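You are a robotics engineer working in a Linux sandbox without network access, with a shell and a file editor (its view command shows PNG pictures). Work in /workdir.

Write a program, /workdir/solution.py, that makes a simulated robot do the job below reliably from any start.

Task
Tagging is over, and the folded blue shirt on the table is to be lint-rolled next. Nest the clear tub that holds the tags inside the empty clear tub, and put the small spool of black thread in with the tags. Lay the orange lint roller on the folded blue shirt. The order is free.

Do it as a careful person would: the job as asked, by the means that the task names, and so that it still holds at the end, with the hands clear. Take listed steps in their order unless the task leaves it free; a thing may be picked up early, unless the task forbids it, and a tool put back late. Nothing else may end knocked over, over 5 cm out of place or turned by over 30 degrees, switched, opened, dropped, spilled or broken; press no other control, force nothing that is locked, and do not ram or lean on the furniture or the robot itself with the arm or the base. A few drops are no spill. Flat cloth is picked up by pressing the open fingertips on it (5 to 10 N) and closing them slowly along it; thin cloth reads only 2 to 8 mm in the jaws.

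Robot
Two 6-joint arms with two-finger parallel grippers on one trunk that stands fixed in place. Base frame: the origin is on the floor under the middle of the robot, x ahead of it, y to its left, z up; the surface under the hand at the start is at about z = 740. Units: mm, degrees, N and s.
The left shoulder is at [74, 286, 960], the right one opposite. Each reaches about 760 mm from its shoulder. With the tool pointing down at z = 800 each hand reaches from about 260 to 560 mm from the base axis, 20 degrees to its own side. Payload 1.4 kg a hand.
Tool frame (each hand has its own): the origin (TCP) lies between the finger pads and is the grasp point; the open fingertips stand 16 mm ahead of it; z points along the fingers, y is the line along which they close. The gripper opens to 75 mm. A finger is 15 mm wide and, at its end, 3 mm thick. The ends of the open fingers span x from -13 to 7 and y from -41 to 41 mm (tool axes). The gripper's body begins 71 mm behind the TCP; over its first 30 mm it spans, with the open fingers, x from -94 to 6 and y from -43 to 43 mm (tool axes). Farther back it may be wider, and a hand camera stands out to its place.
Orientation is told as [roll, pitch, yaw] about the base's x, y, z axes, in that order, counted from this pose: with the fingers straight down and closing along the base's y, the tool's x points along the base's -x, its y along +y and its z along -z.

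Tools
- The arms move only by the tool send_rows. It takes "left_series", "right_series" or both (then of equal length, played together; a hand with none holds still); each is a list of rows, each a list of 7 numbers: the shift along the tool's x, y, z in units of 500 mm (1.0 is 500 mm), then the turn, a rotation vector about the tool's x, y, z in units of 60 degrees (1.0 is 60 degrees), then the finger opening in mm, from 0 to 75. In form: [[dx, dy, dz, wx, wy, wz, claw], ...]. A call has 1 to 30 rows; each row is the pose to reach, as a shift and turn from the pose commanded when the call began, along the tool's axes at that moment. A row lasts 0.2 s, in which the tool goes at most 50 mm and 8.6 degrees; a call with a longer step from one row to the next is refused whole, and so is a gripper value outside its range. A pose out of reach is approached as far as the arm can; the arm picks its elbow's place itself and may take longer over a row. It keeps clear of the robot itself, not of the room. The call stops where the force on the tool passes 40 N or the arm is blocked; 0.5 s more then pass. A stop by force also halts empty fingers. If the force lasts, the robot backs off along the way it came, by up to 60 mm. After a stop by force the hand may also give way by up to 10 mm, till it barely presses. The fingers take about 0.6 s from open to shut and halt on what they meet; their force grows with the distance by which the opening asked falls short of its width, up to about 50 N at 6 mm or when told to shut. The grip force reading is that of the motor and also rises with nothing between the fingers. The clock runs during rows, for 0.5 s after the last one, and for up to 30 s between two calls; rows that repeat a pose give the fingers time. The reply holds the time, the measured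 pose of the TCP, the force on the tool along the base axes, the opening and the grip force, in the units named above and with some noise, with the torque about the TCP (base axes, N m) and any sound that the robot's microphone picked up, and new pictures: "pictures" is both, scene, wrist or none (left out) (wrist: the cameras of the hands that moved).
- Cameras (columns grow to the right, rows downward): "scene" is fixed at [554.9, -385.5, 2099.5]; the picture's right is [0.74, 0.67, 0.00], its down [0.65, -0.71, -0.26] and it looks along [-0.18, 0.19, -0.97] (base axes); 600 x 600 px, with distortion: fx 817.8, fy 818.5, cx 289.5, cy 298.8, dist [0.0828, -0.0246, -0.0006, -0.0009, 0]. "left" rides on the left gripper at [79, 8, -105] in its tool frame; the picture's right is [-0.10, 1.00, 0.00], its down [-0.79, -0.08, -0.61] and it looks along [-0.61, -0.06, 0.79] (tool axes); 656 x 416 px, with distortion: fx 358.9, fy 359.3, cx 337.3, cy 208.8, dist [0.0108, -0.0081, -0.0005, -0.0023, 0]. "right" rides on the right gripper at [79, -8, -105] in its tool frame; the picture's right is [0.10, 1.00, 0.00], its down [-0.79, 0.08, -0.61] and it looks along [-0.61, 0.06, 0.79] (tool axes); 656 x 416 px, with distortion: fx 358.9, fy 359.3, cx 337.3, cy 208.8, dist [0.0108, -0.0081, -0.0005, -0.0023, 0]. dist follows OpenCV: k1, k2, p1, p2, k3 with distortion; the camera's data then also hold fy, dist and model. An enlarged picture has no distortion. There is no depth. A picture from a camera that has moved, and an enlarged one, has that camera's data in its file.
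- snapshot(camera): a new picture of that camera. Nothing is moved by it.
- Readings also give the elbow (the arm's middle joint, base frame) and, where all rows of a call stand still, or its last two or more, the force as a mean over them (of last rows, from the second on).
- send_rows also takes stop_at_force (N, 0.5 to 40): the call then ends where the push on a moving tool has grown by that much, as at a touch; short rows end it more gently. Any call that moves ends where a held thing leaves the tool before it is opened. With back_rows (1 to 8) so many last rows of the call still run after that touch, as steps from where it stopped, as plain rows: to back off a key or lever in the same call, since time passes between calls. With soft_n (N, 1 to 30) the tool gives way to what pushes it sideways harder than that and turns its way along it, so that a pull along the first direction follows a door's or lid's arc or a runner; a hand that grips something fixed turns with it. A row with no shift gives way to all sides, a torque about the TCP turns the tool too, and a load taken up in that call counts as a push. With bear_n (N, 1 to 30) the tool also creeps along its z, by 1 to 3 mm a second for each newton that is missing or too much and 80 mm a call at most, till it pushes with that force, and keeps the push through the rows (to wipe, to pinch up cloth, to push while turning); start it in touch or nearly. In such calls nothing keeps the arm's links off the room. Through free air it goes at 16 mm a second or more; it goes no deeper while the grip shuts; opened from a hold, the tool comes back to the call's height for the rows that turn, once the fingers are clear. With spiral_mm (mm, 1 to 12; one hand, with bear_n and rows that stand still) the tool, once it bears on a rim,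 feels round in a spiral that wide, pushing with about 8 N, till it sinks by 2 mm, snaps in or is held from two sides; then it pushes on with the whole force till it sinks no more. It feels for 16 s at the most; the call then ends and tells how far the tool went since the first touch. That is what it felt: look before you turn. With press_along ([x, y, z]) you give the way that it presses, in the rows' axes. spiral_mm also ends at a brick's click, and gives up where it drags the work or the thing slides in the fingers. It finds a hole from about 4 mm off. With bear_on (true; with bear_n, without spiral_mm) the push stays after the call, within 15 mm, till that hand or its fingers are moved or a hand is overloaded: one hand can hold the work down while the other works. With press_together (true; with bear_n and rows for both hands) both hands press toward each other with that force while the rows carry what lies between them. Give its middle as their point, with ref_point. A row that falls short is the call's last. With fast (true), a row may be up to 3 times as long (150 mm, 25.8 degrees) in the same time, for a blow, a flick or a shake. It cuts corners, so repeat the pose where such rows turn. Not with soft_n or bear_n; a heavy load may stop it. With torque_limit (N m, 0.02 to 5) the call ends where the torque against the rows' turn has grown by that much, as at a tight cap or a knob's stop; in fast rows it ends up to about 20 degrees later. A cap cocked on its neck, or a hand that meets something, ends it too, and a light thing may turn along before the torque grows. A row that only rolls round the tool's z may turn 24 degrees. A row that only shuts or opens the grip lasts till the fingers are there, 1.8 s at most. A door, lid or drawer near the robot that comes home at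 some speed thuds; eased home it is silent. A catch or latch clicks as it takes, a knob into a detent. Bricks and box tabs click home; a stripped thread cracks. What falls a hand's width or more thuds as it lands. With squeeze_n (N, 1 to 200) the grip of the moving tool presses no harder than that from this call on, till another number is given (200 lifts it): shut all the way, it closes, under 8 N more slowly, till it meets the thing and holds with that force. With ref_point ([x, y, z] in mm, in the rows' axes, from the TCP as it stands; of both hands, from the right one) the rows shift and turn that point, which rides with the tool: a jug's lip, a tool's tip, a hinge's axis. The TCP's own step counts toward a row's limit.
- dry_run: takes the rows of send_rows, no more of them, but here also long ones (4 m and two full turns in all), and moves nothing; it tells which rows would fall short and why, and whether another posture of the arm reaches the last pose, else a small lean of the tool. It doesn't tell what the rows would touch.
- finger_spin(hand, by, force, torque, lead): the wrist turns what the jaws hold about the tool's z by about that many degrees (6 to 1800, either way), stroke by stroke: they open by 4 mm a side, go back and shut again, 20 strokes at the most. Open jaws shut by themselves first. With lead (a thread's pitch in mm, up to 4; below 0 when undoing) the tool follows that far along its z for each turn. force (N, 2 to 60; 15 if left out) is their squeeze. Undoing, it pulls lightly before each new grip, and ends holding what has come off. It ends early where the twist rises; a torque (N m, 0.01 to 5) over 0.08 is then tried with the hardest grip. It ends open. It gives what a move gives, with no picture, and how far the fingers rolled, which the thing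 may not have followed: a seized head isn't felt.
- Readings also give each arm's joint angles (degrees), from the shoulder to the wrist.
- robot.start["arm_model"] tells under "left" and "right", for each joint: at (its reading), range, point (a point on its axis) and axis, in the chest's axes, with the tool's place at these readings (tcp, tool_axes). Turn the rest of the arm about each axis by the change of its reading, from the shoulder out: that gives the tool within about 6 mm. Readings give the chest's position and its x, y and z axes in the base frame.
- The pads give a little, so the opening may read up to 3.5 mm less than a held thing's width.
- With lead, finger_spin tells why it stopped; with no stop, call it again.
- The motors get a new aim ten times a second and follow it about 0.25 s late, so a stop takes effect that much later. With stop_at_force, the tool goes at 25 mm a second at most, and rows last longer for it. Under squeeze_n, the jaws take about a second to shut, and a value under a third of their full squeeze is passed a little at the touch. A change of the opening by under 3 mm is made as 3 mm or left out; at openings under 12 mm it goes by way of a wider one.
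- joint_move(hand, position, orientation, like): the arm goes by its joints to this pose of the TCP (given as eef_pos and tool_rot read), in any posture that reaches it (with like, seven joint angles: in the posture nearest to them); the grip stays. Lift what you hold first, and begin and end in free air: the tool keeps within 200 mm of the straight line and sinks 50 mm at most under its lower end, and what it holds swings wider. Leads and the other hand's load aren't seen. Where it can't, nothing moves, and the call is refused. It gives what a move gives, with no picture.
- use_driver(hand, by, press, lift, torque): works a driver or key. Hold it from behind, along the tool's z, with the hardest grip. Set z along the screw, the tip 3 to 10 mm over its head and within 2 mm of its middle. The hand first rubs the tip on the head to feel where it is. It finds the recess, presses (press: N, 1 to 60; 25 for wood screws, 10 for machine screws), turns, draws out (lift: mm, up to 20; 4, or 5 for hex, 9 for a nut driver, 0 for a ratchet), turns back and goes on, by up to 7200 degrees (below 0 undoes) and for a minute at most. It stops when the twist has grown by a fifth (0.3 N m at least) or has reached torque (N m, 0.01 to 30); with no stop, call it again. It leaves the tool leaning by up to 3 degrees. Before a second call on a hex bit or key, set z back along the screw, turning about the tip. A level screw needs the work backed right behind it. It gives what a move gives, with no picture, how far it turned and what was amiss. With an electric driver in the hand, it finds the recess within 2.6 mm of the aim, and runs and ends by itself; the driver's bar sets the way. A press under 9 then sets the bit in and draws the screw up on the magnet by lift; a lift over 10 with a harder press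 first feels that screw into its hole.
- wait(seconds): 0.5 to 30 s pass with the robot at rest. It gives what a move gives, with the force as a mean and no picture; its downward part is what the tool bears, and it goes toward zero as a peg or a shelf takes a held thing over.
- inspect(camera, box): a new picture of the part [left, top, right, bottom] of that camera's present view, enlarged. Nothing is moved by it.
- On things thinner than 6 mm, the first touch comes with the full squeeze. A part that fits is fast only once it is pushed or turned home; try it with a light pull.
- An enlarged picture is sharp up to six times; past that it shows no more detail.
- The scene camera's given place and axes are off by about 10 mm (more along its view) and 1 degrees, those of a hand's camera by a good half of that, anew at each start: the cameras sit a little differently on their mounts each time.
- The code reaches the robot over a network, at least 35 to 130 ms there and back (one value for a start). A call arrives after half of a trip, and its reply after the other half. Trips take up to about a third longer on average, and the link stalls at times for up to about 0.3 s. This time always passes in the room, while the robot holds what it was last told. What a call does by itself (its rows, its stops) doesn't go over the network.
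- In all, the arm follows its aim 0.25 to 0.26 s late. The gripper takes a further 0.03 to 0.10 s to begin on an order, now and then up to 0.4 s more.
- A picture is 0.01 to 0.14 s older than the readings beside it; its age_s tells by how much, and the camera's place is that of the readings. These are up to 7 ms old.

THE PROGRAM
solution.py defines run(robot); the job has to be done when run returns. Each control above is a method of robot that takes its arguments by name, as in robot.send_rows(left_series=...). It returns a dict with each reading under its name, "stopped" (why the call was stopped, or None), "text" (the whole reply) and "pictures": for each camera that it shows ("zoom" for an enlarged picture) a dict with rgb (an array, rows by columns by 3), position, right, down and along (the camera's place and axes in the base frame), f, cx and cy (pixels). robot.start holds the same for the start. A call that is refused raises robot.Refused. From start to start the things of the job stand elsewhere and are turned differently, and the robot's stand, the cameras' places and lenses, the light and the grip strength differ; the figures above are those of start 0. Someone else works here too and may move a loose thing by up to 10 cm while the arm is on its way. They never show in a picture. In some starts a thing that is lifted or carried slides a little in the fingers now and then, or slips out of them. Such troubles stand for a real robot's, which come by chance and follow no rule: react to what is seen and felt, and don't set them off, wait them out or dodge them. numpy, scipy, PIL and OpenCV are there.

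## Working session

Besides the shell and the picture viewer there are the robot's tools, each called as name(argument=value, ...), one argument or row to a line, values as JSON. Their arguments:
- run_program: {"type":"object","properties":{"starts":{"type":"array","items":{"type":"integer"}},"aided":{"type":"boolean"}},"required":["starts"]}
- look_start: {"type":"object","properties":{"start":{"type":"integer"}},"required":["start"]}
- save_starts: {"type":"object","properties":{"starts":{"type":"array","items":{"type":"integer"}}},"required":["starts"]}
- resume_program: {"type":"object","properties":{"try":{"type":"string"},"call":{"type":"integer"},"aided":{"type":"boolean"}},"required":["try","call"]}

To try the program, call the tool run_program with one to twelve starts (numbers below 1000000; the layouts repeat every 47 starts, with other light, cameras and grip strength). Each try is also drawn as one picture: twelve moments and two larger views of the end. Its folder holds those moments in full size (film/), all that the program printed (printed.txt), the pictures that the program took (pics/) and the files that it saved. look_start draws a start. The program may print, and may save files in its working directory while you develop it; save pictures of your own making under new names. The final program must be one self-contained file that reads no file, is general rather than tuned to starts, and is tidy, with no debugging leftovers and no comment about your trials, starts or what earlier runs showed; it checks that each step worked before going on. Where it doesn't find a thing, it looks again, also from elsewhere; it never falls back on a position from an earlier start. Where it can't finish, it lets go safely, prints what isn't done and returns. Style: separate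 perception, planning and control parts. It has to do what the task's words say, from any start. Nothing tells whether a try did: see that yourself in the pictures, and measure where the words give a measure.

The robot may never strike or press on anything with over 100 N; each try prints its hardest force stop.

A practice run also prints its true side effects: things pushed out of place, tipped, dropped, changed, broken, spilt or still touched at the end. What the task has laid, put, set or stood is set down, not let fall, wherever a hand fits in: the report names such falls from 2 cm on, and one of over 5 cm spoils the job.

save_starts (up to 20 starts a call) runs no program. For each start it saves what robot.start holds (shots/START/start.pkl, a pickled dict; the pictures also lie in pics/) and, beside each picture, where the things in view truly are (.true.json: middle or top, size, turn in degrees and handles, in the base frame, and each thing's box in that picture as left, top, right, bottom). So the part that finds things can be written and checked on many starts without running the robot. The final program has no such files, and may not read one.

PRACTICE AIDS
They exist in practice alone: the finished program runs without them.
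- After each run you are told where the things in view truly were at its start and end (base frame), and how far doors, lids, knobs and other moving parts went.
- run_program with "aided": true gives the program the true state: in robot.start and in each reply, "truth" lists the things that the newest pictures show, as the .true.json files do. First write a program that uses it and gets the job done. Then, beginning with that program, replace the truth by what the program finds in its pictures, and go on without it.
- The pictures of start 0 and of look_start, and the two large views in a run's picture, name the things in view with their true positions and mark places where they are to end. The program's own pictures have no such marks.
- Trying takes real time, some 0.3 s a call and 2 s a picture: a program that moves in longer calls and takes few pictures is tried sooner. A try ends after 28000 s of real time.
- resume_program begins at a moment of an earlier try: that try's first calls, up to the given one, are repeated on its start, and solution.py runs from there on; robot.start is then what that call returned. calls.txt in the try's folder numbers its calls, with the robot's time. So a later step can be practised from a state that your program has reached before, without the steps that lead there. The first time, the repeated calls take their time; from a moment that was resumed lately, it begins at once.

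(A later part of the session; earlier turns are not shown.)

```bash
cd /workdir && cat parts/20_map.py parts/25_fit.py parts/28_hand.py
```

```text
# ======================================================================================
# Perception: the table's grain as a map that tells where a hand camera truly is
# ======================================================================================

WOOD = np.array([5.15, 4.93, 4.47])     # the table's log colour under neutral light


def colour_cast(view):
    """What to take off a camera's log colours so that the table, the warmest large area in view, gets its own."""
    colours = blur(view.log_rgb, 1.0)[::3, ::3][view.blocked[::3, ::3] == 0]
    colours = colours[colours[:, 0] > 4.0]
    white = colours[:, 2] - colours[:, 0]
    usual = np.percentile(white, 15)
    for _ in range(5):
        usual = np.median(white[np.abs(white - usual) < 0.15])
    wood = colours[np.abs(white - usual) < 0.15]
    return np.median(wood[:, 0]) + np.median(wood - wood[:, :1], axis=0) - WOOD


def wood_mask(view):
    colour = blur(view.log_rgb, 1.0)
    white, green = colour[..., 2] - colour[..., 0], colour[..., 1] - colour[..., 0]
    wood = ((white < -0.42) & (green < -0.02) & (green > 0.85 * white)).astype(np.uint8)
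    wood = cv2.morphologyEx(wood, cv2.MORPH_CLOSE, disc(2))
    return (cv2.morphologyEx(wood, cv2.MORPH_OPEN, disc(2)) > 0) & (view.blocked == 0)


def grain(lightness, mask, fine):
    """Detail of the size `fine` (in cells), freed of shade and brought to an even contrast."""
    detail = masked_blur(lightness, mask, fine) - masked_blur(lightness, mask, 3.5 * fine)
    contrast = np.sqrt(masked_blur(detail * detail, mask, 7 * fine) + 0.008 ** 2)
    return np.where(mask, detail / contrast, 0.0).astype(np.float32)


def moved_camera(pose, step):
    """The camera pose after a shift and a turn about its own centre, both in base axes."""
    return make_pose(turn(step[3:]) @ pose[:3, :3], pose[:3, 3] + step[:3])


def table_flow(points, centre):
    """How points seen on the table shift with each of the six steps of `moved_camera`."""
    rays = points - centre
    motion = np.zeros(points.shape[:-1] + (3, 6))
    motion[..., :3] = np.eye(3)
    for axis in range(3):
        motion[..., 3 + axis] = np.cross(np.eye(3)[axis], rays)
    return motion[..., :2, :] - (rays[..., :2] / rays[..., 2:])[..., None] * motion[..., 2:, :]


class TableMap:
    """The bare table as the scene camera shows it, laid out flat."""

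    LOW, HIGH = np.array([-150.0, -950.0]), np.array([1150.0, 1050.0])
    RANGE = 340.0

    def __init__(self, view):
        self.grid = Grid(self.LOW, self.HIGH, 1.0)
        scale = view.focal[0] / (view.pose[2, 3] - TABLE_Z)
        layers = np.dstack([blur(view.lightness(), 0.4 * scale), wood_mask(view).astype(np.float32)])
        layers, seen = self.grid.render(view, layers, TABLE_Z)
        self.lightness = np.ascontiguousarray(layers[..., 0])
        self.wood = seen & (layers[..., 1] > 0.99)

    def _window(self, low, high, step=1):
        low = np.clip(np.floor(low), self.LOW, self.HIGH - 20)
        high = np.clip(np.ceil(high), low + 20, self.HIGH)
        (x0, y0), (x1, y1) = (low - self.LOW).astype(int), (high - self.LOW).astype(int)
        return Grid(low, high, float(step)), np.s_[y0:y1:step, x0:x1:step]

    def _layer(self, low, high, step, fine):
        grid, window = self._window(low, high, step)
        full = np.s_[window[0].start:window[0].stop, window[1].start:window[1].stop]
        wood = self.wood[full]
        lightness = masked_blur(self.lightness[full], wood, 0.5 * (step - 1))[::step, ::step]
        return grid, grain(lightness, wood[::step, ::step], fine), wood[::step, ::step]

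    def _extent(self, view, usable):
        rows, columns = np.nonzero(usable[::8, ::8])
        points = view.on_level(8.0 * np.stack([columns, rows], axis=1), TABLE_Z)[:, :2]
        points = points[np.linalg.norm(points - view.pose[:2, 3], axis=1) < self.RANGE]
        return (points.min(axis=0), points.max(axis=0)) if len(points) > 100 else None

    def _seen_grain(self, view, usable, grid, fine):
        scale = view.focal[0] / (1.25 * (view.pose[2, 3] - TABLE_Z))
        layers = np.dstack([masked_blur(view.lightness(), usable, 0.45 * grid.step * scale),
                            usable.astype(np.float32)])
        layers, seen = grid.render(view, layers, TABLE_Z)
        near = np.linalg.norm(grid.points(0.0)[..., :2] - view.pose[:2, 3], axis=-1) < self.RANGE
        mask = seen & near & (layers[..., 1] > 0.99)
        return grain(layers[..., 0], mask, fine), mask

    def _coarse_steps(self, view, usable, extent, count=3):
        """The likeliest camera steps: those under which most patches of the picture agree with the map."""
        size, reach, step = 24, 58, 2
        pad = (reach + size) * step
        grid, known, _ = self._layer(extent[0] - pad, extent[1] + pad, step, 0.7)
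        seen, mask = self._seen_grain(view, usable, grid, 0.7)
        padded = np.pad(known, reach)
        centres, scores = [], []
        for row, column in itertools.product(range(0, grid.rows - size, 18), range(0, grid.columns - size, 18)):
            patch = np.s_[row:row + size, column:column + size]
            if mask[patch].mean() > 0.45:
                around = padded[row:row + size + 2 * reach, column:column + size + 2 * reach]
                scores.append(cv2.matchTemplate(around, seen[patch], cv2.TM_CCORR) / size ** 2)
                centres.append([*grid.place([column + size / 2, row + size / 2]), TABLE_Z])
        if len(centres) < 5:
            return []
        scores = [np.maximum(cv2.dilate(score, disc(1)), 0.0) ** 2 for score in scores]
        flow = table_flow(np.array(centres), view.pose[:3, 3]) / step
        common = flow.mean(axis=0)
        half, angles, found = 42, rad(np.arange(-8.0, 8.1, 2.0)), []
        for bend in itertools.product((-14.0, 0.0, 14.0), angles, angles, rad(np.arange(-9.0, 9.1, 1.5))):
            offsets = np.rint((flow - common)[:, :, 2:] @ bend).astype(int).clip(half - reach, reach - half)
            total = sum(score[reach + dy - half:reach + dy + half + 1, reach + dx - half:reach + dx + half + 1]
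                        for score, (dx, dy) in zip(scores, offsets))
            _, best, _, peak = cv2.minMaxLoc(total)
            found.append((best, np.array(peak) - half, np.array(bend)))
        steps, peaks = [], []
        for _, peak, bend in sorted(found, key=lambda item: -item[0]):
            if len(steps) < count and all(np.linalg.norm(peak - other) > 4 for other in peaks):
                peaks.append(peak)
                steps.append(np.concatenate([(peak - common[:, 2:] @ bend) * step, bend]))
        return steps

    def _align(self, view, usable, extent, stages):
        """Moves the view's pose till its grain lies on the map's; gives their agreement."""
        agreement = 0.0
        for step, fine, rounds in stages:
            grid, known, wood = self._layer(extent[0] - 40, extent[1] + 40, step, fine)
            slope = np.dstack(np.gradient(known, step)[::-1])
            inner = cv2.erode(wood.astype(np.uint8), disc(2)) > 0
            points = grid.points(TABLE_Z)
            for _ in range(rounds):
                seen, mask = self._seen_grain(view, usable, grid, fine)
                both = inner & (cv2.erode(mask.astype(np.uint8), disc(2)) > 0)
                if both.sum() * step ** 2 < 5000:
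                    return 0.0
                alike = masked_blur(seen * known, both, 10.0 / step)
                weight = np.clip(alike[both], 0.0, 1.0) + 0.1
                own_slope = np.dstack(np.gradient(seen, step)[::-1])[both]
                flow = table_flow(points[both], view.pose[:3, 3])
                ours, theirs = (np.einsum("ni,nij->nj", part, flow) for part in (own_slope, slope[both]))
                mean = (ours + theirs) / 2
                normal = (mean * weight[:, None]).T @ mean
                change = 1.4 * np.linalg.solve(normal + 1e-6 * np.diag(np.diag(normal)),
                                               (mean * weight[:, None]).T @ (seen - known)[both])
                view.pose = moved_camera(view.pose, change)
                agreement = float(np.corrcoef(seen[both], known[both])[0, 1])
                if np.abs(flow @ change).mean() < 0.04 * step:
                    break
        return agreement

    def locate(self, view, trusted, hidden=()):
        """Sets the true pose of a hand camera's view, from its present pose as a guess; tells if that worked."""
        guess = view.pose
        covered = np.zeros_like(view.blocked)
        for body in hidden:
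            fill_hull(view, covered, body)
        usable = wood_mask(view) & (cv2.dilate(covered, disc(5)) == 0)
        extent = self._extent(view, usable)
        if extent is None:
            return False
        rough, exact = [(3, 1.0, 6), (2, 0.8, 8)], [(1, 1.0, 6)]
        tries = [(self._align(view, usable, extent, rough), view.pose)] if trusted else []
        if not tries or tries[0][0] < 0.55:
            view.pose = guess
            for step in self._coarse_steps(view, usable, extent):
                view.pose = moved_camera(guess, step)
                tries.append((self._align(view, usable, extent, rough), view.pose))
                if tries[-1][0] > 0.55:
                    break
        agreement, view.pose = max(tries, key=lambda item: item[0], default=(0.0, guess))
        view.agreement = (agreement, self._align(view, usable, extent, exact))
        if agreement > 0.4:
            return True
        view.pose = guess
        return False


# ======================================================================================
# Perception: fitting the edges of a known shape
# ======================================================================================

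@dataclass
class Edges:
    """Points on a thing's edges, each with the edge's direction and the way to its paler side."""
    points: np.ndarray
    along: np.ndarray
    paler: np.ndarray

    @staticmethod
    def join(parts):
        return Edges(*(np.concatenate([getattr(part, name) for part in parts])
                       for name in ("points", "along", "paler")))


@dataclass
class Fit:
    pose: np.ndarray
    share: float = 0.0      # of the edge points in view, the share that lies on an edge of the picture
    in_view: float = 0.0    # the share of the edge points that is in view


ON_TABLE = np.eye(6)[:, [0, 1, 5]]
UPRIGHT = np.eye(6)[:, [0, 1, 2, 5]]
FREE = np.eye(6)


def rounded_outline(half_x, half_y, radius, z, count):
    """Evenly spaced points of a rounded rectangle, with their outward normals."""
    core = np.array([half_x - radius, half_y - radius])
    angles = np.concatenate([np.linspace(k, k + 1, 24) for k in range(4)]) * np.pi / 2
    corners = np.repeat(core * [[1, 1], [-1, 1], [-1, -1], [1, -1]], 24, axis=0)
    path = corners + radius * np.stack([np.cos(angles), np.sin(angles)], axis=1)
    path, angles = np.vstack([path, path[:1]]), np.append(angles, 2 * np.pi)
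    length = np.concatenate([[0.0], np.cumsum(np.linalg.norm(np.diff(path, axis=0), axis=1) + 1e-9)])
    at = (np.arange(count) + 0.5) / count * length[-1]
    angles = np.interp(at, length, angles)
    points = np.stack([np.interp(at, length, path[:, 0]), np.interp(at, length, path[:, 1]), np.full(count, z)], axis=1)
    return points, np.stack([np.cos(angles), np.sin(angles), np.zeros(count)], axis=1)


def ring_edges(ring, count, pale_inside):
    points, outward = rounded_outline(*ring, count)
    return Edges(points, np.cross(UP, outward), -outward if pale_inside else outward)


def project_edges(view, edges, pose):
    """Pixels of the edge points, and their normals in the picture, pointing to the paler side."""
    pixels = view.project(transform(pose, edges.points))
    along = unit(view.project(transform(pose, edges.points + edges.along)) - pixels)
    paler = view.project(transform(pose, edges.points + edges.paler)) - pixels
    normals = np.stack([-along[:, 1], along[:, 0]], axis=1)
    return pixels, normals * np.sign(np.sum(normals * paler, axis=1))[:, None]


def find_edges(view, image, edges, pose, reach_mm, least):
    """For each edge point, how far along its normal the picture grows paler, and how sharply."""
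    pixels, normals = project_edges(view, edges, pose)
    scale = view.pixels_per_mm(transform(pose, edges.points))
    reach = np.maximum(reach_mm * scale, 2.0)
    offsets = reach[:, None] * np.linspace(-1, 1, 21)
    sideways = np.stack([-normals[:, 1], normals[:, 0]], axis=1)[:, None]
    spots = pixels[:, None] + offsets[..., None] * normals[:, None]
    half = np.clip(0.6 * scale, 1.0, 2.0)[:, None, None] * normals[:, None]
    rise = np.mean([sample(image, spots + side * sideways + half) - sample(image, spots + side * sideways - half)
                    for side in (-2.0, 0.0, 2.0)], axis=0)
    peaks = (rise[:, 1:-1] >= rise[:, :-2]) & (rise[:, 1:-1] > rise[:, 2:])
    liking = np.where(peaks, np.minimum(rise[:, 1:-1], 4 * least), 0.0) * (1 - 0.6 * np.linspace(-0.9, 0.9, 19) ** 2)
    index, best = np.arange(len(pixels)), 1 + np.argmax(liking, axis=1)
    before, at, after = (rise[index, best + k] for k in (-1, 0, 1))
    between = np.clip(0.5 * (after - before) / np.maximum(2 * at - before - after, 1e-6), -0.5, 0.5)
    visible = view.sees(pixels, 4) & view.sees(spots[:, 0]) & view.sees(spots[:, -1])
    found = visible & (liking.max(axis=1) > 0) & (at > least)
    return pixels, normals, offsets[index, best] + between * reach / 10, reach, visible, found


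def stepped(pose, step):
    return make_pose(turn(step[3:]) @ pose[:3, :3], pose[:3, 3] + step[:3])


def fit_edges(view, image, shape, pose, freedom=ON_TABLE, reaches=(4.0, 3.0, 2.0, 1.5, 1.5), least=0.05):
    """Moves the pose, in the ways that `freedom` allows, till the edges of `shape(pose)` lie on the image's."""
    sizes = np.array([1.0, 1.0, 1.0, 0.01, 0.01, 0.01])
    for reach_mm in reaches:
        edges = shape(pose)
        pixels, normals, offsets, reach, _, found = find_edges(view, image, edges, pose, reach_mm, least)
        if found.sum() < 12:
            return Fit(pose)
        steps = (sizes[:, None] * freedom).T
        slopes = np.stack([np.sum((view.project(transform(stepped(pose, step), edges.points)) - pixels) * normals, axis=1)
                           for step in steps], axis=1)[found]
        change, weight = np.zeros(len(steps)), np.ones(len(slopes))
        for _ in range(4):
            weighted = slopes * weight[:, None]
            change = np.linalg.solve(weighted.T @ slopes + 0.05 * np.eye(len(steps)), weighted.T @ offsets[found])
            weight = 1 / (1 + ((offsets[found] - slopes @ change) / (0.25 * reach[found])) ** 2) ** 1.5
        pose = stepped(pose, change @ steps)
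    _, _, offsets, reach, visible, found = find_edges(view, image, shape(pose), pose, 1.5, least)
    close = found & (np.abs(offsets) < 0.6 * reach)
    return Fit(pose, close.sum() / max(visible.sum(), 1), visible.mean())


def edge_evidence(view, image, edges, poses, blur_px, cap):
    """For many poses at once: the mean capped rise of the image across the edges."""
    smooth = blur(image, blur_px)
    rises = np.dstack(np.gradient(smooth)[::-1]) * (2.5 * blur_px)
    scores = []
    for chunk in np.array_split(np.asarray(poses), max(1, len(poses) * len(edges.points) // 150000)):
        local = inverse(view.pose) @ chunk
        at, ahead, paler = (view.pixels(points @ local[:, :3, :3].transpose(0, 2, 1) + local[:, None, :3, 3])
                            for points in (edges.points, edges.points + edges.along, edges.points + edges.paler))
        normals = unit((ahead - at)[..., ::-1] * [-1, 1])
        normals *= np.sign(np.sum(normals * (paler - at), axis=-1, keepdims=True))
        rise = np.clip(np.sum(sample(rises, at) * normals, axis=-1) / cap, -0.5, 1.0)
        visible = view.sees(at)
        scores.append((rise * visible).sum(axis=1) / np.maximum(visible.sum(axis=1), 0.3 * len(edges.points)))
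    return np.concatenate(scores)


def poses_around(pose, shifts, turns=((0.0, 0.0, 0.0),)):
    """The pose with every combination of the given shifts and turns about its own origin."""
    shifts = np.asarray(shifts, float)
    poses = np.tile(np.eye(4), (len(turns), len(shifts), 1, 1))
    poses[:, :, :3, :3] = (turn(np.asarray(turns, float)) @ pose[:3, :3])[:, None]
    poses[:, :, :3, 3] = pose[:3, 3] + shifts
    return poses.reshape(-1, 4, 4)


def lattice(*axes):
    """All points of a lattice; each axis is given as (half range, step)."""
    values = [np.arange(-int(half / step), int(half / step) + 1) * step for half, step in axes]
    return np.array(list(itertools.product(*values)), float)


# ======================================================================================
# Perception: the hand in its own camera
# ======================================================================================

# A finger, in tool axes: its back as (thickness, z) at x = 7, and the far edge of its pad as (x, z).
FINGER_BACK = np.array([[1.8, 15.0], [2.8, 10.0], [4.2, 3.0], [5.6, -5.0], [8.0, -13.0], [12.0, -23.0],
                        [16.5, -35.0], [20.5, -45.0], [22.7, -51.0], [23.0, -57.0]])
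FINGER_PAD = np.array([[5.0, 17.0], [-5.0, 16.7], [-8.5, 15.3], [-18.0, 3.5], [-25.5, -9.0], [-32.0, -20.0],
                       [-37.0, -31.0]])
WIDE_OPEN = 75.0


def finger_lines(gap, side):
    back = np.stack([np.full(len(FINGER_BACK), 7.0), side * (gap / 2 + FINGER_BACK[:, 0]), FINGER_BACK[:, 1]], axis=1)
    pad = np.stack([FINGER_PAD[:, 0], np.full(len(FINGER_PAD), side * gap / 2), FINGER_PAD[:, 1]], axis=1)
    return back, pad


def line_edges(corners, paler, spacing):
    parts = []
    for start, end in zip(corners[:-1], corners[1:]):
        count = max(1, int(round(np.linalg.norm(end - start) / spacing)))
        points = start + (np.arange(count)[:, None] + 0.5) / count * (end - start)
        parts.append(Edges(points, np.tile(unit(end - start), (count, 1)), np.tile(paler, (count, 1))))
    return Edges.join(parts)


def open_finger_edges():
    parts = []
    for side in (-1, 1):
        back, pad = finger_lines(WIDE_OPEN, side)
        parts += [line_edges(back[:-1], [0.0, side, 0.0], 1.5), line_edges(pad[:-1], [0.0, -side, 0.0], 1.5)]
    return Edges.join(parts)


def find_open_fingers(view, told_tool):
    """Where the tool truly is, for the view's pose, as its open fingers show."""
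    edges, image = open_finger_edges(), view.redness()
    along = view.pose[:3, :3]
    poses = poses_around(told_tool, lattice((14, 1.0), (14, 1.0), (22, 2.0)) @ along.T)
    sparse = Edges(edges.points[::3], edges.along[::3], edges.paler[::3])
    best = poses[np.argmax(edge_evidence(view, image, sparse, poses, 2.5, 0.5))]
    return fit_edges(view, blur(image, 0.7), lambda _: edges, best, FREE[:, :3], (2.0, 1.5, 1.0, 1.0), 0.12)


def fill_hull(view, mask, points):
    local = transform(inverse(view.pose), points)
    pixels = view.pixels(local[local[:, 2] > 15.0])
    if len(pixels) >= 3:
        cv2.fillConvexPoly(mask, cv2.convexHull(np.rint(pixels).astype(np.int32)), 1)


def block_fingers(view, tool, gap):
    """Marks what the fingers and the gripper's body hide."""
    mask = np.zeros_like(view.blocked)
    for side in (-1, 1):
        back, pad = finger_lines(gap, side)
        pad = np.vstack([pad, [[-60.0, side * gap / 2, -60.0]]])
        for top, bottom in ((18.0, -5.1), (4.0, -23.1), (-8.0, -61.0)):
            part = np.vstack([back, pad, back * [1, 0, 1] + [0, side * gap / 2, 0]])
            fill_hull(view, mask, transform(tool, part[(part[:, 2] <= top) & (part[:, 2] >= bottom)]))
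    body = [(x, y, z) for x in (7.0, -90.0) for y in (-gap / 2 - 24, gap / 2 + 24) for z in (-58.0, -80.0)]
    fill_hull(view, mask, transform(tool, body))
    fill_hull(view, mask, transform(tool, [(x, y, z) for x in (7.0, -90.0) for y in (-45, 45) for z in (-58.0, -80.0)]))
    view.blocked |= cv2.dilate(mask, disc(5))
```

```bash
cd /workdir && cat parts/30_things.py
```

```text
# ======================================================================================
# Perception: the things of the job
# ======================================================================================

def cylinder_edges(radius, low, high, eye, spacing, pale_inside=True, rims="outline"):
    """The outline of a cylinder about z as seen from `eye`, or its side lines with the rims that face the eye."""
    sign = 1.0 if pale_inside else -1.0
    bearing, spread = np.arctan2(eye[1], eye[0]), np.arccos(min(radius / max(np.hypot(*eye[:2]), 1e-6), 1.0))
    parts = []
    for angle in (bearing - spread, bearing + spread) if spread > 0 and high - low > 2 * spacing else ():
        outward = np.array([np.cos(angle), np.sin(angle), 0.0])
        parts.append(line_edges(radius * outward + np.outer([low + 1, high - 1], UP), -sign * outward, spacing))
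    angles = np.linspace(0, 2 * np.pi, int(2 * np.pi * radius / spacing), endpoint=False)
    outward = np.stack([np.cos(angles), np.sin(angles), 0 * angles], axis=1)
    side_shows = np.abs(wrap(angles - bearing)) < spread
    for z, facing in ((low, -1.0), (high, 1.0)):
        cap_shows = facing * (eye[2] - z) > 0
        keep = {"outline": side_shows != cap_shows, "facing": side_shows, "none": side_shows & False}[rims]
        inward = np.where(side_shows[:, None], -facing * UP, -outward)
        parts.append(Edges((radius * outward + z * UP)[keep], np.cross(UP, outward)[keep], sign * inward[keep]))
    return Edges.join(parts)


def eye_in(pose, view):
    return transform(inverse(pose), view.pose[:3, 3])


def match_shape(layers, kernels, grid, half_size, yaws, count, spacing):
    """The places and turns at which kernels, given as functions of (x, y), best match the rendered layers."""
    cells = int(half_size / grid.step)
    x, y = np.meshgrid(*[np.arange(-cells, cells + 1) * grid.step] * 2)
    best, best_yaw = np.full(layers[0].shape, -np.inf, np.float32), np.zeros(layers[0].shape)
    for yaw in yaws:
        along, across = x * np.cos(yaw) + y * np.sin(yaw), y * np.cos(yaw) - x * np.sin(yaw)
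        score = sum(cv2.filter2D(layer, -1, kernel(along, across).astype(np.float32), borderType=cv2.BORDER_CONSTANT)
                    for layer, kernel in zip(layers, kernels))
        best_yaw[score > best] = yaw
        best = np.maximum(best, score)
    found = []
    for _ in range(count):
        _, score, _, cell = cv2.minMaxLoc(best)
        found.append((*grid.place(cell), best_yaw[cell[::-1]]))
        cv2.circle(best, cell, int(spacing / grid.step), -1e9, -1)
    return found


def contrast(bright, dark):
    return bright / bright.sum() - dark / dark.sum()


def rounded_distance(x, y, half_x, half_y, radius):
    dx, dy = np.abs(x) - half_x + radius, np.abs(y) - half_y + radius
    return np.hypot(np.maximum(dx, 0), np.maximum(dy, 0)) + np.minimum(np.maximum(dx, dy), 0) - radius


def level_layer(view, image, grid, z, low, high):
    """The image on the level z, scaled so that `low` to `high` becomes 0 to 1."""
    scale = view.focal[0] / (view.pose[2, 3] - z)
    layer, seen = grid.render(view, blur(image, 0.35 * grid.step * scale), z)
    return (np.clip((layer - low) / (high - low), 0.0, 1.0) * seen).astype(np.float32)


def settle(view, image, shape, pose, shifts, turns, blur_mm, cap):
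    """The pose near the given one whose edges the image bears out best."""
    edges = shape(pose)
    skip = max(1, len(edges.points) // 110)
    sparse = Edges(edges.points[::skip], edges.along[::skip], edges.paler[::skip])
    poses = poses_around(pose, shifts, turns)
    blur_px = max(1.0, blur_mm * float(view.pixels_per_mm(pose[:3, 3])))
    return poses[np.argmax(edge_evidence(view, image, sparse, poses, blur_px, cap))]


def level_shifts(half, step):
    return lattice((half, step), (half, step), (0, 1))


def yaw_turns(half_degrees, step_degrees):
    return rad(lattice((0, 1), (0, 1), (half_degrees, step_degrees)))


class Tub:
    """Origin under the middle of the base; x across, y along the tub. Rings: half x, half y, corner radius, z."""

    FLANGE_OUT, FLANGE_IN = (62.5, 89.5, 30.9, 51.0), (58.1, 85.2, 26.2, 49.5)
    LEDGE_OUT, LEDGE_IN = (59.7, 86.8, 28.2, 36.6), (54.1, 81.2, 22.3, 35.0)
    BASE = (45.5, 72.5, 14.0, 1.0)
    HEIGHT, NESTED_RISE, TAGS_Z = 51.0, 15.0, 8.0
    EDGES = Edges.join([ring_edges(ring, 71, pale_inside) for ring, pale_inside in
                        ((FLANGE_OUT, True), (FLANGE_IN, False), (LEDGE_OUT, True), (LEDGE_IN, False))])

    @staticmethod
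    def shape(_):
        return Tub.EDGES

    @staticmethod
    def fit(view, pose, span=6.0, freedom=FREE):
        image = view.whiteness()
        pose = settle(view, image, Tub.shape, pose, level_shifts(span, 1.5), yaw_turns(3, 1.5), 0.9, 0.12)
        image = blur(image, 0.7)
        rough = fit_edges(view, image, Tub.shape, pose, ON_TABLE, (2.5, 2.0))
        return fit_edges(view, image, Tub.shape, rough.pose, freedom, (2.5, 2.0, 2.0, 1.5, 1.5))

    @staticmethod
    def search(view, grid):
        def band(outer, inner):
            def kernel(x, y):
                off = np.abs(rounded_distance(x, y, *((np.array(outer) + inner)[:3] / 2)))
                return contrast(np.exp(-(off / 2.5) ** 2), np.exp(-(off / 8.0) ** 2))
            return kernel

        layers = [level_layer(view, view.whiteness(), grid, TABLE_Z + z, -0.75, -0.15) for z in (50.0, 36.0)]
        kernels = [band(Tub.FLANGE_OUT, Tub.FLANGE_IN), band(Tub.LEDGE_OUT, Tub.LEDGE_IN)]
        places = match_shape(layers, kernels, grid, 115, rad(np.arange(0, 180, 4.0)), 5, 60)
        return [Tub.fit(view, flat_pose(*place), 9.0, UPRIGHT) for place in places]

    @staticmethod
    def dark_share(view, pose):
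        """How much of the tub's floor is covered by black tags."""
        pixels = view.project(transform(pose, lattice((36, 2), (62, 2), (0, 1)) + Tub.TAGS_Z * UP))
        colours = sample(view.log_rgb, pixels)[view.sees(pixels)]
        return float(np.mean((colours[:, 0] < 4.45) & (colours[:, 2] - colours[:, 0] > -0.2))) if len(colours) else 0.0

    @staticmethod
    def body():
        return np.vstack([rounded_outline(*ring, 36)[0] for ring in (Tub.FLANGE_OUT, Tub.LEDGE_OUT, Tub.BASE)])


class Spool:
    """Origin in its middle; z along its axis."""

    RADIUS, HALF, FLANGE, THREAD, HOLE = 14.0, 21.3, 2.2, 12.2, 3.4

    @staticmethod
    def standing(x, y, floor=TABLE_Z):
        return flat_pose(x, y, 0.0, floor + Spool.HALF)

    @staticmethod
    def lying(x, y, yaw, floor=TABLE_Z):
        return flat_pose(x, y, yaw, floor + Spool.RADIUS) @ make_pose(turn([0.0, np.pi / 2, 0.0]))

    @staticmethod
    def stands(pose):
        return abs(pose[2, 2]) > 0.7

    @staticmethod
    def edges(view, pose):
        eye, inner = eye_in(pose, view), Spool.HALF - Spool.FLANGE
        parts = [cylinder_edges(Spool.RADIUS, low, high, eye, 1.8)
                 for low, high in ((inner, Spool.HALF), (-Spool.HALF, -inner))]
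        parts.append(cylinder_edges(Spool.THREAD, -inner, inner, eye, 2.5, False, "none"))
        if abs(unit(eye)[2]) > 0.5:
            parts.append(ring_edges((Spool.HOLE,) * 3 + (np.sign(eye[2]) * Spool.HALF,), 14, False))
        edges = Edges.join(parts)
        sight = edges.points[:, None] + np.arange(1.0, 60.0, 0.7)[:, None] * unit(eye - edges.points)[:, None]
        radial, axial = np.hypot(sight[..., 0], sight[..., 1]), np.abs(sight[..., 2])
        solid = (axial < Spool.HALF - 0.1) & (radial < np.where(axial > inner, Spool.RADIUS - 0.1, Spool.THREAD - 0.3))
        shows = ~solid.any(axis=1)
        return Edges(edges.points[shows], edges.along[shows], edges.paler[shows])

    @staticmethod
    def fit(view, pose, span=6.0, freedom=UPRIGHT):
        def shape(at):
            return Spool.edges(view, at)

        image = view.paleness()
        turns = yaw_turns(0, 1) if Spool.stands(pose) else yaw_turns(12, 4)
        pose = settle(view, image, shape, pose, level_shifts(span, 1.0), turns, 0.8, 0.4)
        return fit_edges(view, blur(image, 0.7), shape, pose, freedom, (2.0, 1.5, 1.5, 1.0), 0.12)

    @staticmethod
    def search(view, grid):
        def top(x, y):
            r = np.hypot(x, y)
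            return contrast((r > 5) & (r < 12.5), (r > 15.5) & (r < 20)) + 0.5 * contrast((r > 5) & (r < 8), r < 3)

        def thread(x, y):
            return contrast((np.abs(x) < 17) & (np.abs(y) < 10), rounded_distance(x, y, 28, 22, 6) < 0)

        def flanges(x, y):
            return contrast((np.abs(np.abs(x) - 21) < 3) & (np.abs(y) < 12), rounded_distance(x, y, 30, 22, 6) < 0)

        pale = level_layer(view, view.paleness(), grid, TABLE_Z + 2 * Spool.HALF, 4.0, 5.3)
        poses = [Spool.standing(x, y) for x, y, _ in match_shape([pale], [top], grid, 22, [0.0], 8, 25)]
        layers = [level_layer(view, image, grid, TABLE_Z + Spool.RADIUS, *span)
                  for image, span in ((view.redness(), (4.7, 4.0)), (view.paleness(), (4.5, 5.2)))]
        places = match_shape(layers, [thread, flanges], grid, 38, rad(np.arange(0, 180, 15.0)), 6, 30)
        return [Spool.fit(view, pose, 6.0, ON_TABLE) for pose in poses + [Spool.lying(*place) for place in places]]

    @staticmethod
    def body():
        return np.vstack([rounded_outline(*[Spool.RADIUS] * 3, z, 10)[0] for z in (-Spool.HALF, 0.0, Spool.HALF)])


class Roller:
    """As it lies: origin on the table under the middle of the roll; x toward the handle."""

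    RADIUS, HALF_ROLL, MIDDLE, SLOPE = 23.5, 51.5, 85.0, rad(3.5)
    HANDLE = np.array([[84, 14.5], [90, 12.4], [98, 11.9], [118, 13.2], [146, 14.8], [172, 13.0], [186, 9.5], [192, 4]])
    FORK = np.array([[0, 56.5], [21, 56.5], [34, 55.0], [48, 49.5], [59, 39.0], [67, 24.5], [71, 8.0]])
    ROLL = make_pose(turn([np.pi / 2, 0.0, 0.0]), (0.0, 0.0, RADIUS))

    @staticmethod
    def on_axis(x, y):
        return np.stack(np.broadcast_arrays(x, y, Roller.RADIUS - np.tan(Roller.SLOPE) * np.asarray(x)), axis=-1)

    @staticmethod
    def roll_edges(view, pose):
        eye = eye_in(pose @ Roller.ROLL, view)
        edges = cylinder_edges(Roller.RADIUS, -Roller.HALF_ROLL, Roller.HALF_ROLL, eye, 2.0, rims="facing")
        rotation = Roller.ROLL[:3, :3]
        return Edges(transform(Roller.ROLL, edges.points), edges.along @ rotation.T, edges.paler @ rotation.T)

    @staticmethod
    def handle_edges():
        return Edges.join([line_edges(Roller.on_axis(Roller.HANDLE[:, 0], side * Roller.HANDLE[:, 1]),
                                      [0.0, -side, 0.0], 2.0) for side in (-1, 1)])

    @staticmethod
    def handle_evidence(view, pose):
        """How clearly a handle's outline shows where this pose would have it."""
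        edges, scale = Roller.handle_edges(), float(view.pixels_per_mm(pose[:3, 3]))
        pixels, normals = project_edges(view, edges, pose)
        colours = sample(blur(view.log_rgb, 0.5 * scale), pixels[:, None] + normals[:, None] * scale * np.arange(-4, 4.1)[:, None])
        step = np.linalg.norm(colours[:, 2:] - colours[:, :-2], axis=-1).max(axis=1)
        visible = view.sees(pixels)
        return float(np.minimum(step[visible], 0.3).mean()) if visible.mean() > 0.3 else 0.08

    @staticmethod
    def fit(view, pose, span=6.0, freedom=UPRIGHT):
        def shape(at):
            return Roller.roll_edges(view, at)

        image = view.paleness()
        pose = settle(view, image, shape, pose, level_shifts(span, 1.5), yaw_turns(6, 2), 1.2, 0.3)
        return fit_edges(view, blur(image, 0.7), shape, pose, freedom, (3.0, 2.5, 2.0, 1.5), 0.08)

    @staticmethod
    def search(view, grid):
        def roll(x, y):
            return contrast((np.abs(x) < 20) & (np.abs(y) < 48), rounded_distance(x, y, 36, 62, 8) < 0)

        pale = level_layer(view, view.paleness(), grid, TABLE_Z + Roller.RADIUS + 6, 4.6, 5.3)
        fits = []
        for place in match_shape([pale], [roll], grid, 72, rad(np.arange(0, 180, 7.5)), 5, 40):
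            fit = Roller.fit(view, flat_pose(*place), 9.0, ON_TABLE)
            fit.pose = max((fit.pose, fit.pose @ flat_pose(0, 0, np.pi, 0)), key=lambda at: Roller.handle_evidence(view, at))
            fits.append(fit)
        return fits

    @staticmethod
    def body():
        roll = np.vstack([rounded_outline(*[Roller.RADIUS] * 3, z, 10)[0] for z in np.linspace(-59, 59, 7)])
        frame = [Roller.on_axis(line[:, 0], side * line[:, 1]) + lift * UP
                 for line in (Roller.HANDLE, Roller.FORK) for side in (-1, 1) for lift in (0.0, 10.0)]
        return np.vstack([transform(Roller.ROLL, roll)] + frame)


@dataclass
class Shirt:
    outline: np.ndarray
    whole: bool

    TOP = TABLE_Z + 4.0

    def depth_of(self, points):
        """How far inside the outline each point lies."""
        outline = self.outline.astype(np.float32)
        return np.array([cv2.pointPolygonTest(outline, (float(x), float(y)), True) for x, y in points[:, :2]])

    def middle(self):
        moments = cv2.moments(self.outline.astype(np.float32))
        return np.array([moments["m10"], moments["m01"]]) / moments["m00"]

    @staticmethod
    def search(view, grid):
        """The large blue patch with dark trim that has the most table round it."""
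        layers, seen = grid.render(view, np.dstack([blur(view.log_rgb, 1.5), wood_mask(view).astype(np.float32)]), Shirt.TOP)
        white, green = layers[..., 2] - layers[..., 0], layers[..., 1] - layers[..., 0]
        blue = (seen & (white > 0.11) & (green < 0.24)).astype(np.uint8)
        blue = cv2.morphologyEx(cv2.morphologyEx(blue, cv2.MORPH_OPEN, disc(2)), cv2.MORPH_CLOSE, disc(14 / grid.step))
        best, best_wood = None, 0.3
        for contour in cv2.findContours(blue, cv2.RETR_EXTERNAL, cv2.CHAIN_APPROX_SIMPLE)[0]:
            hull = cv2.convexHull(contour)
            if not 25000 < cv2.contourArea(hull) * grid.step ** 2 < 80000:
                continue
            patch = cv2.fillConvexPoly(np.zeros_like(blue), hull, 1)
            around = cv2.dilate(patch, disc(16 / grid.step)) > patch
            wood = float(np.mean(layers[..., 3][around & seen] > 0.5))
            if wood > best_wood and np.mean(white[patch > 0] > 0.38) > 0.04:
                best, best_wood = Shirt(grid.place(hull[:, 0]), bool(seen[around].mean() > 0.9)), wood
        return best
```

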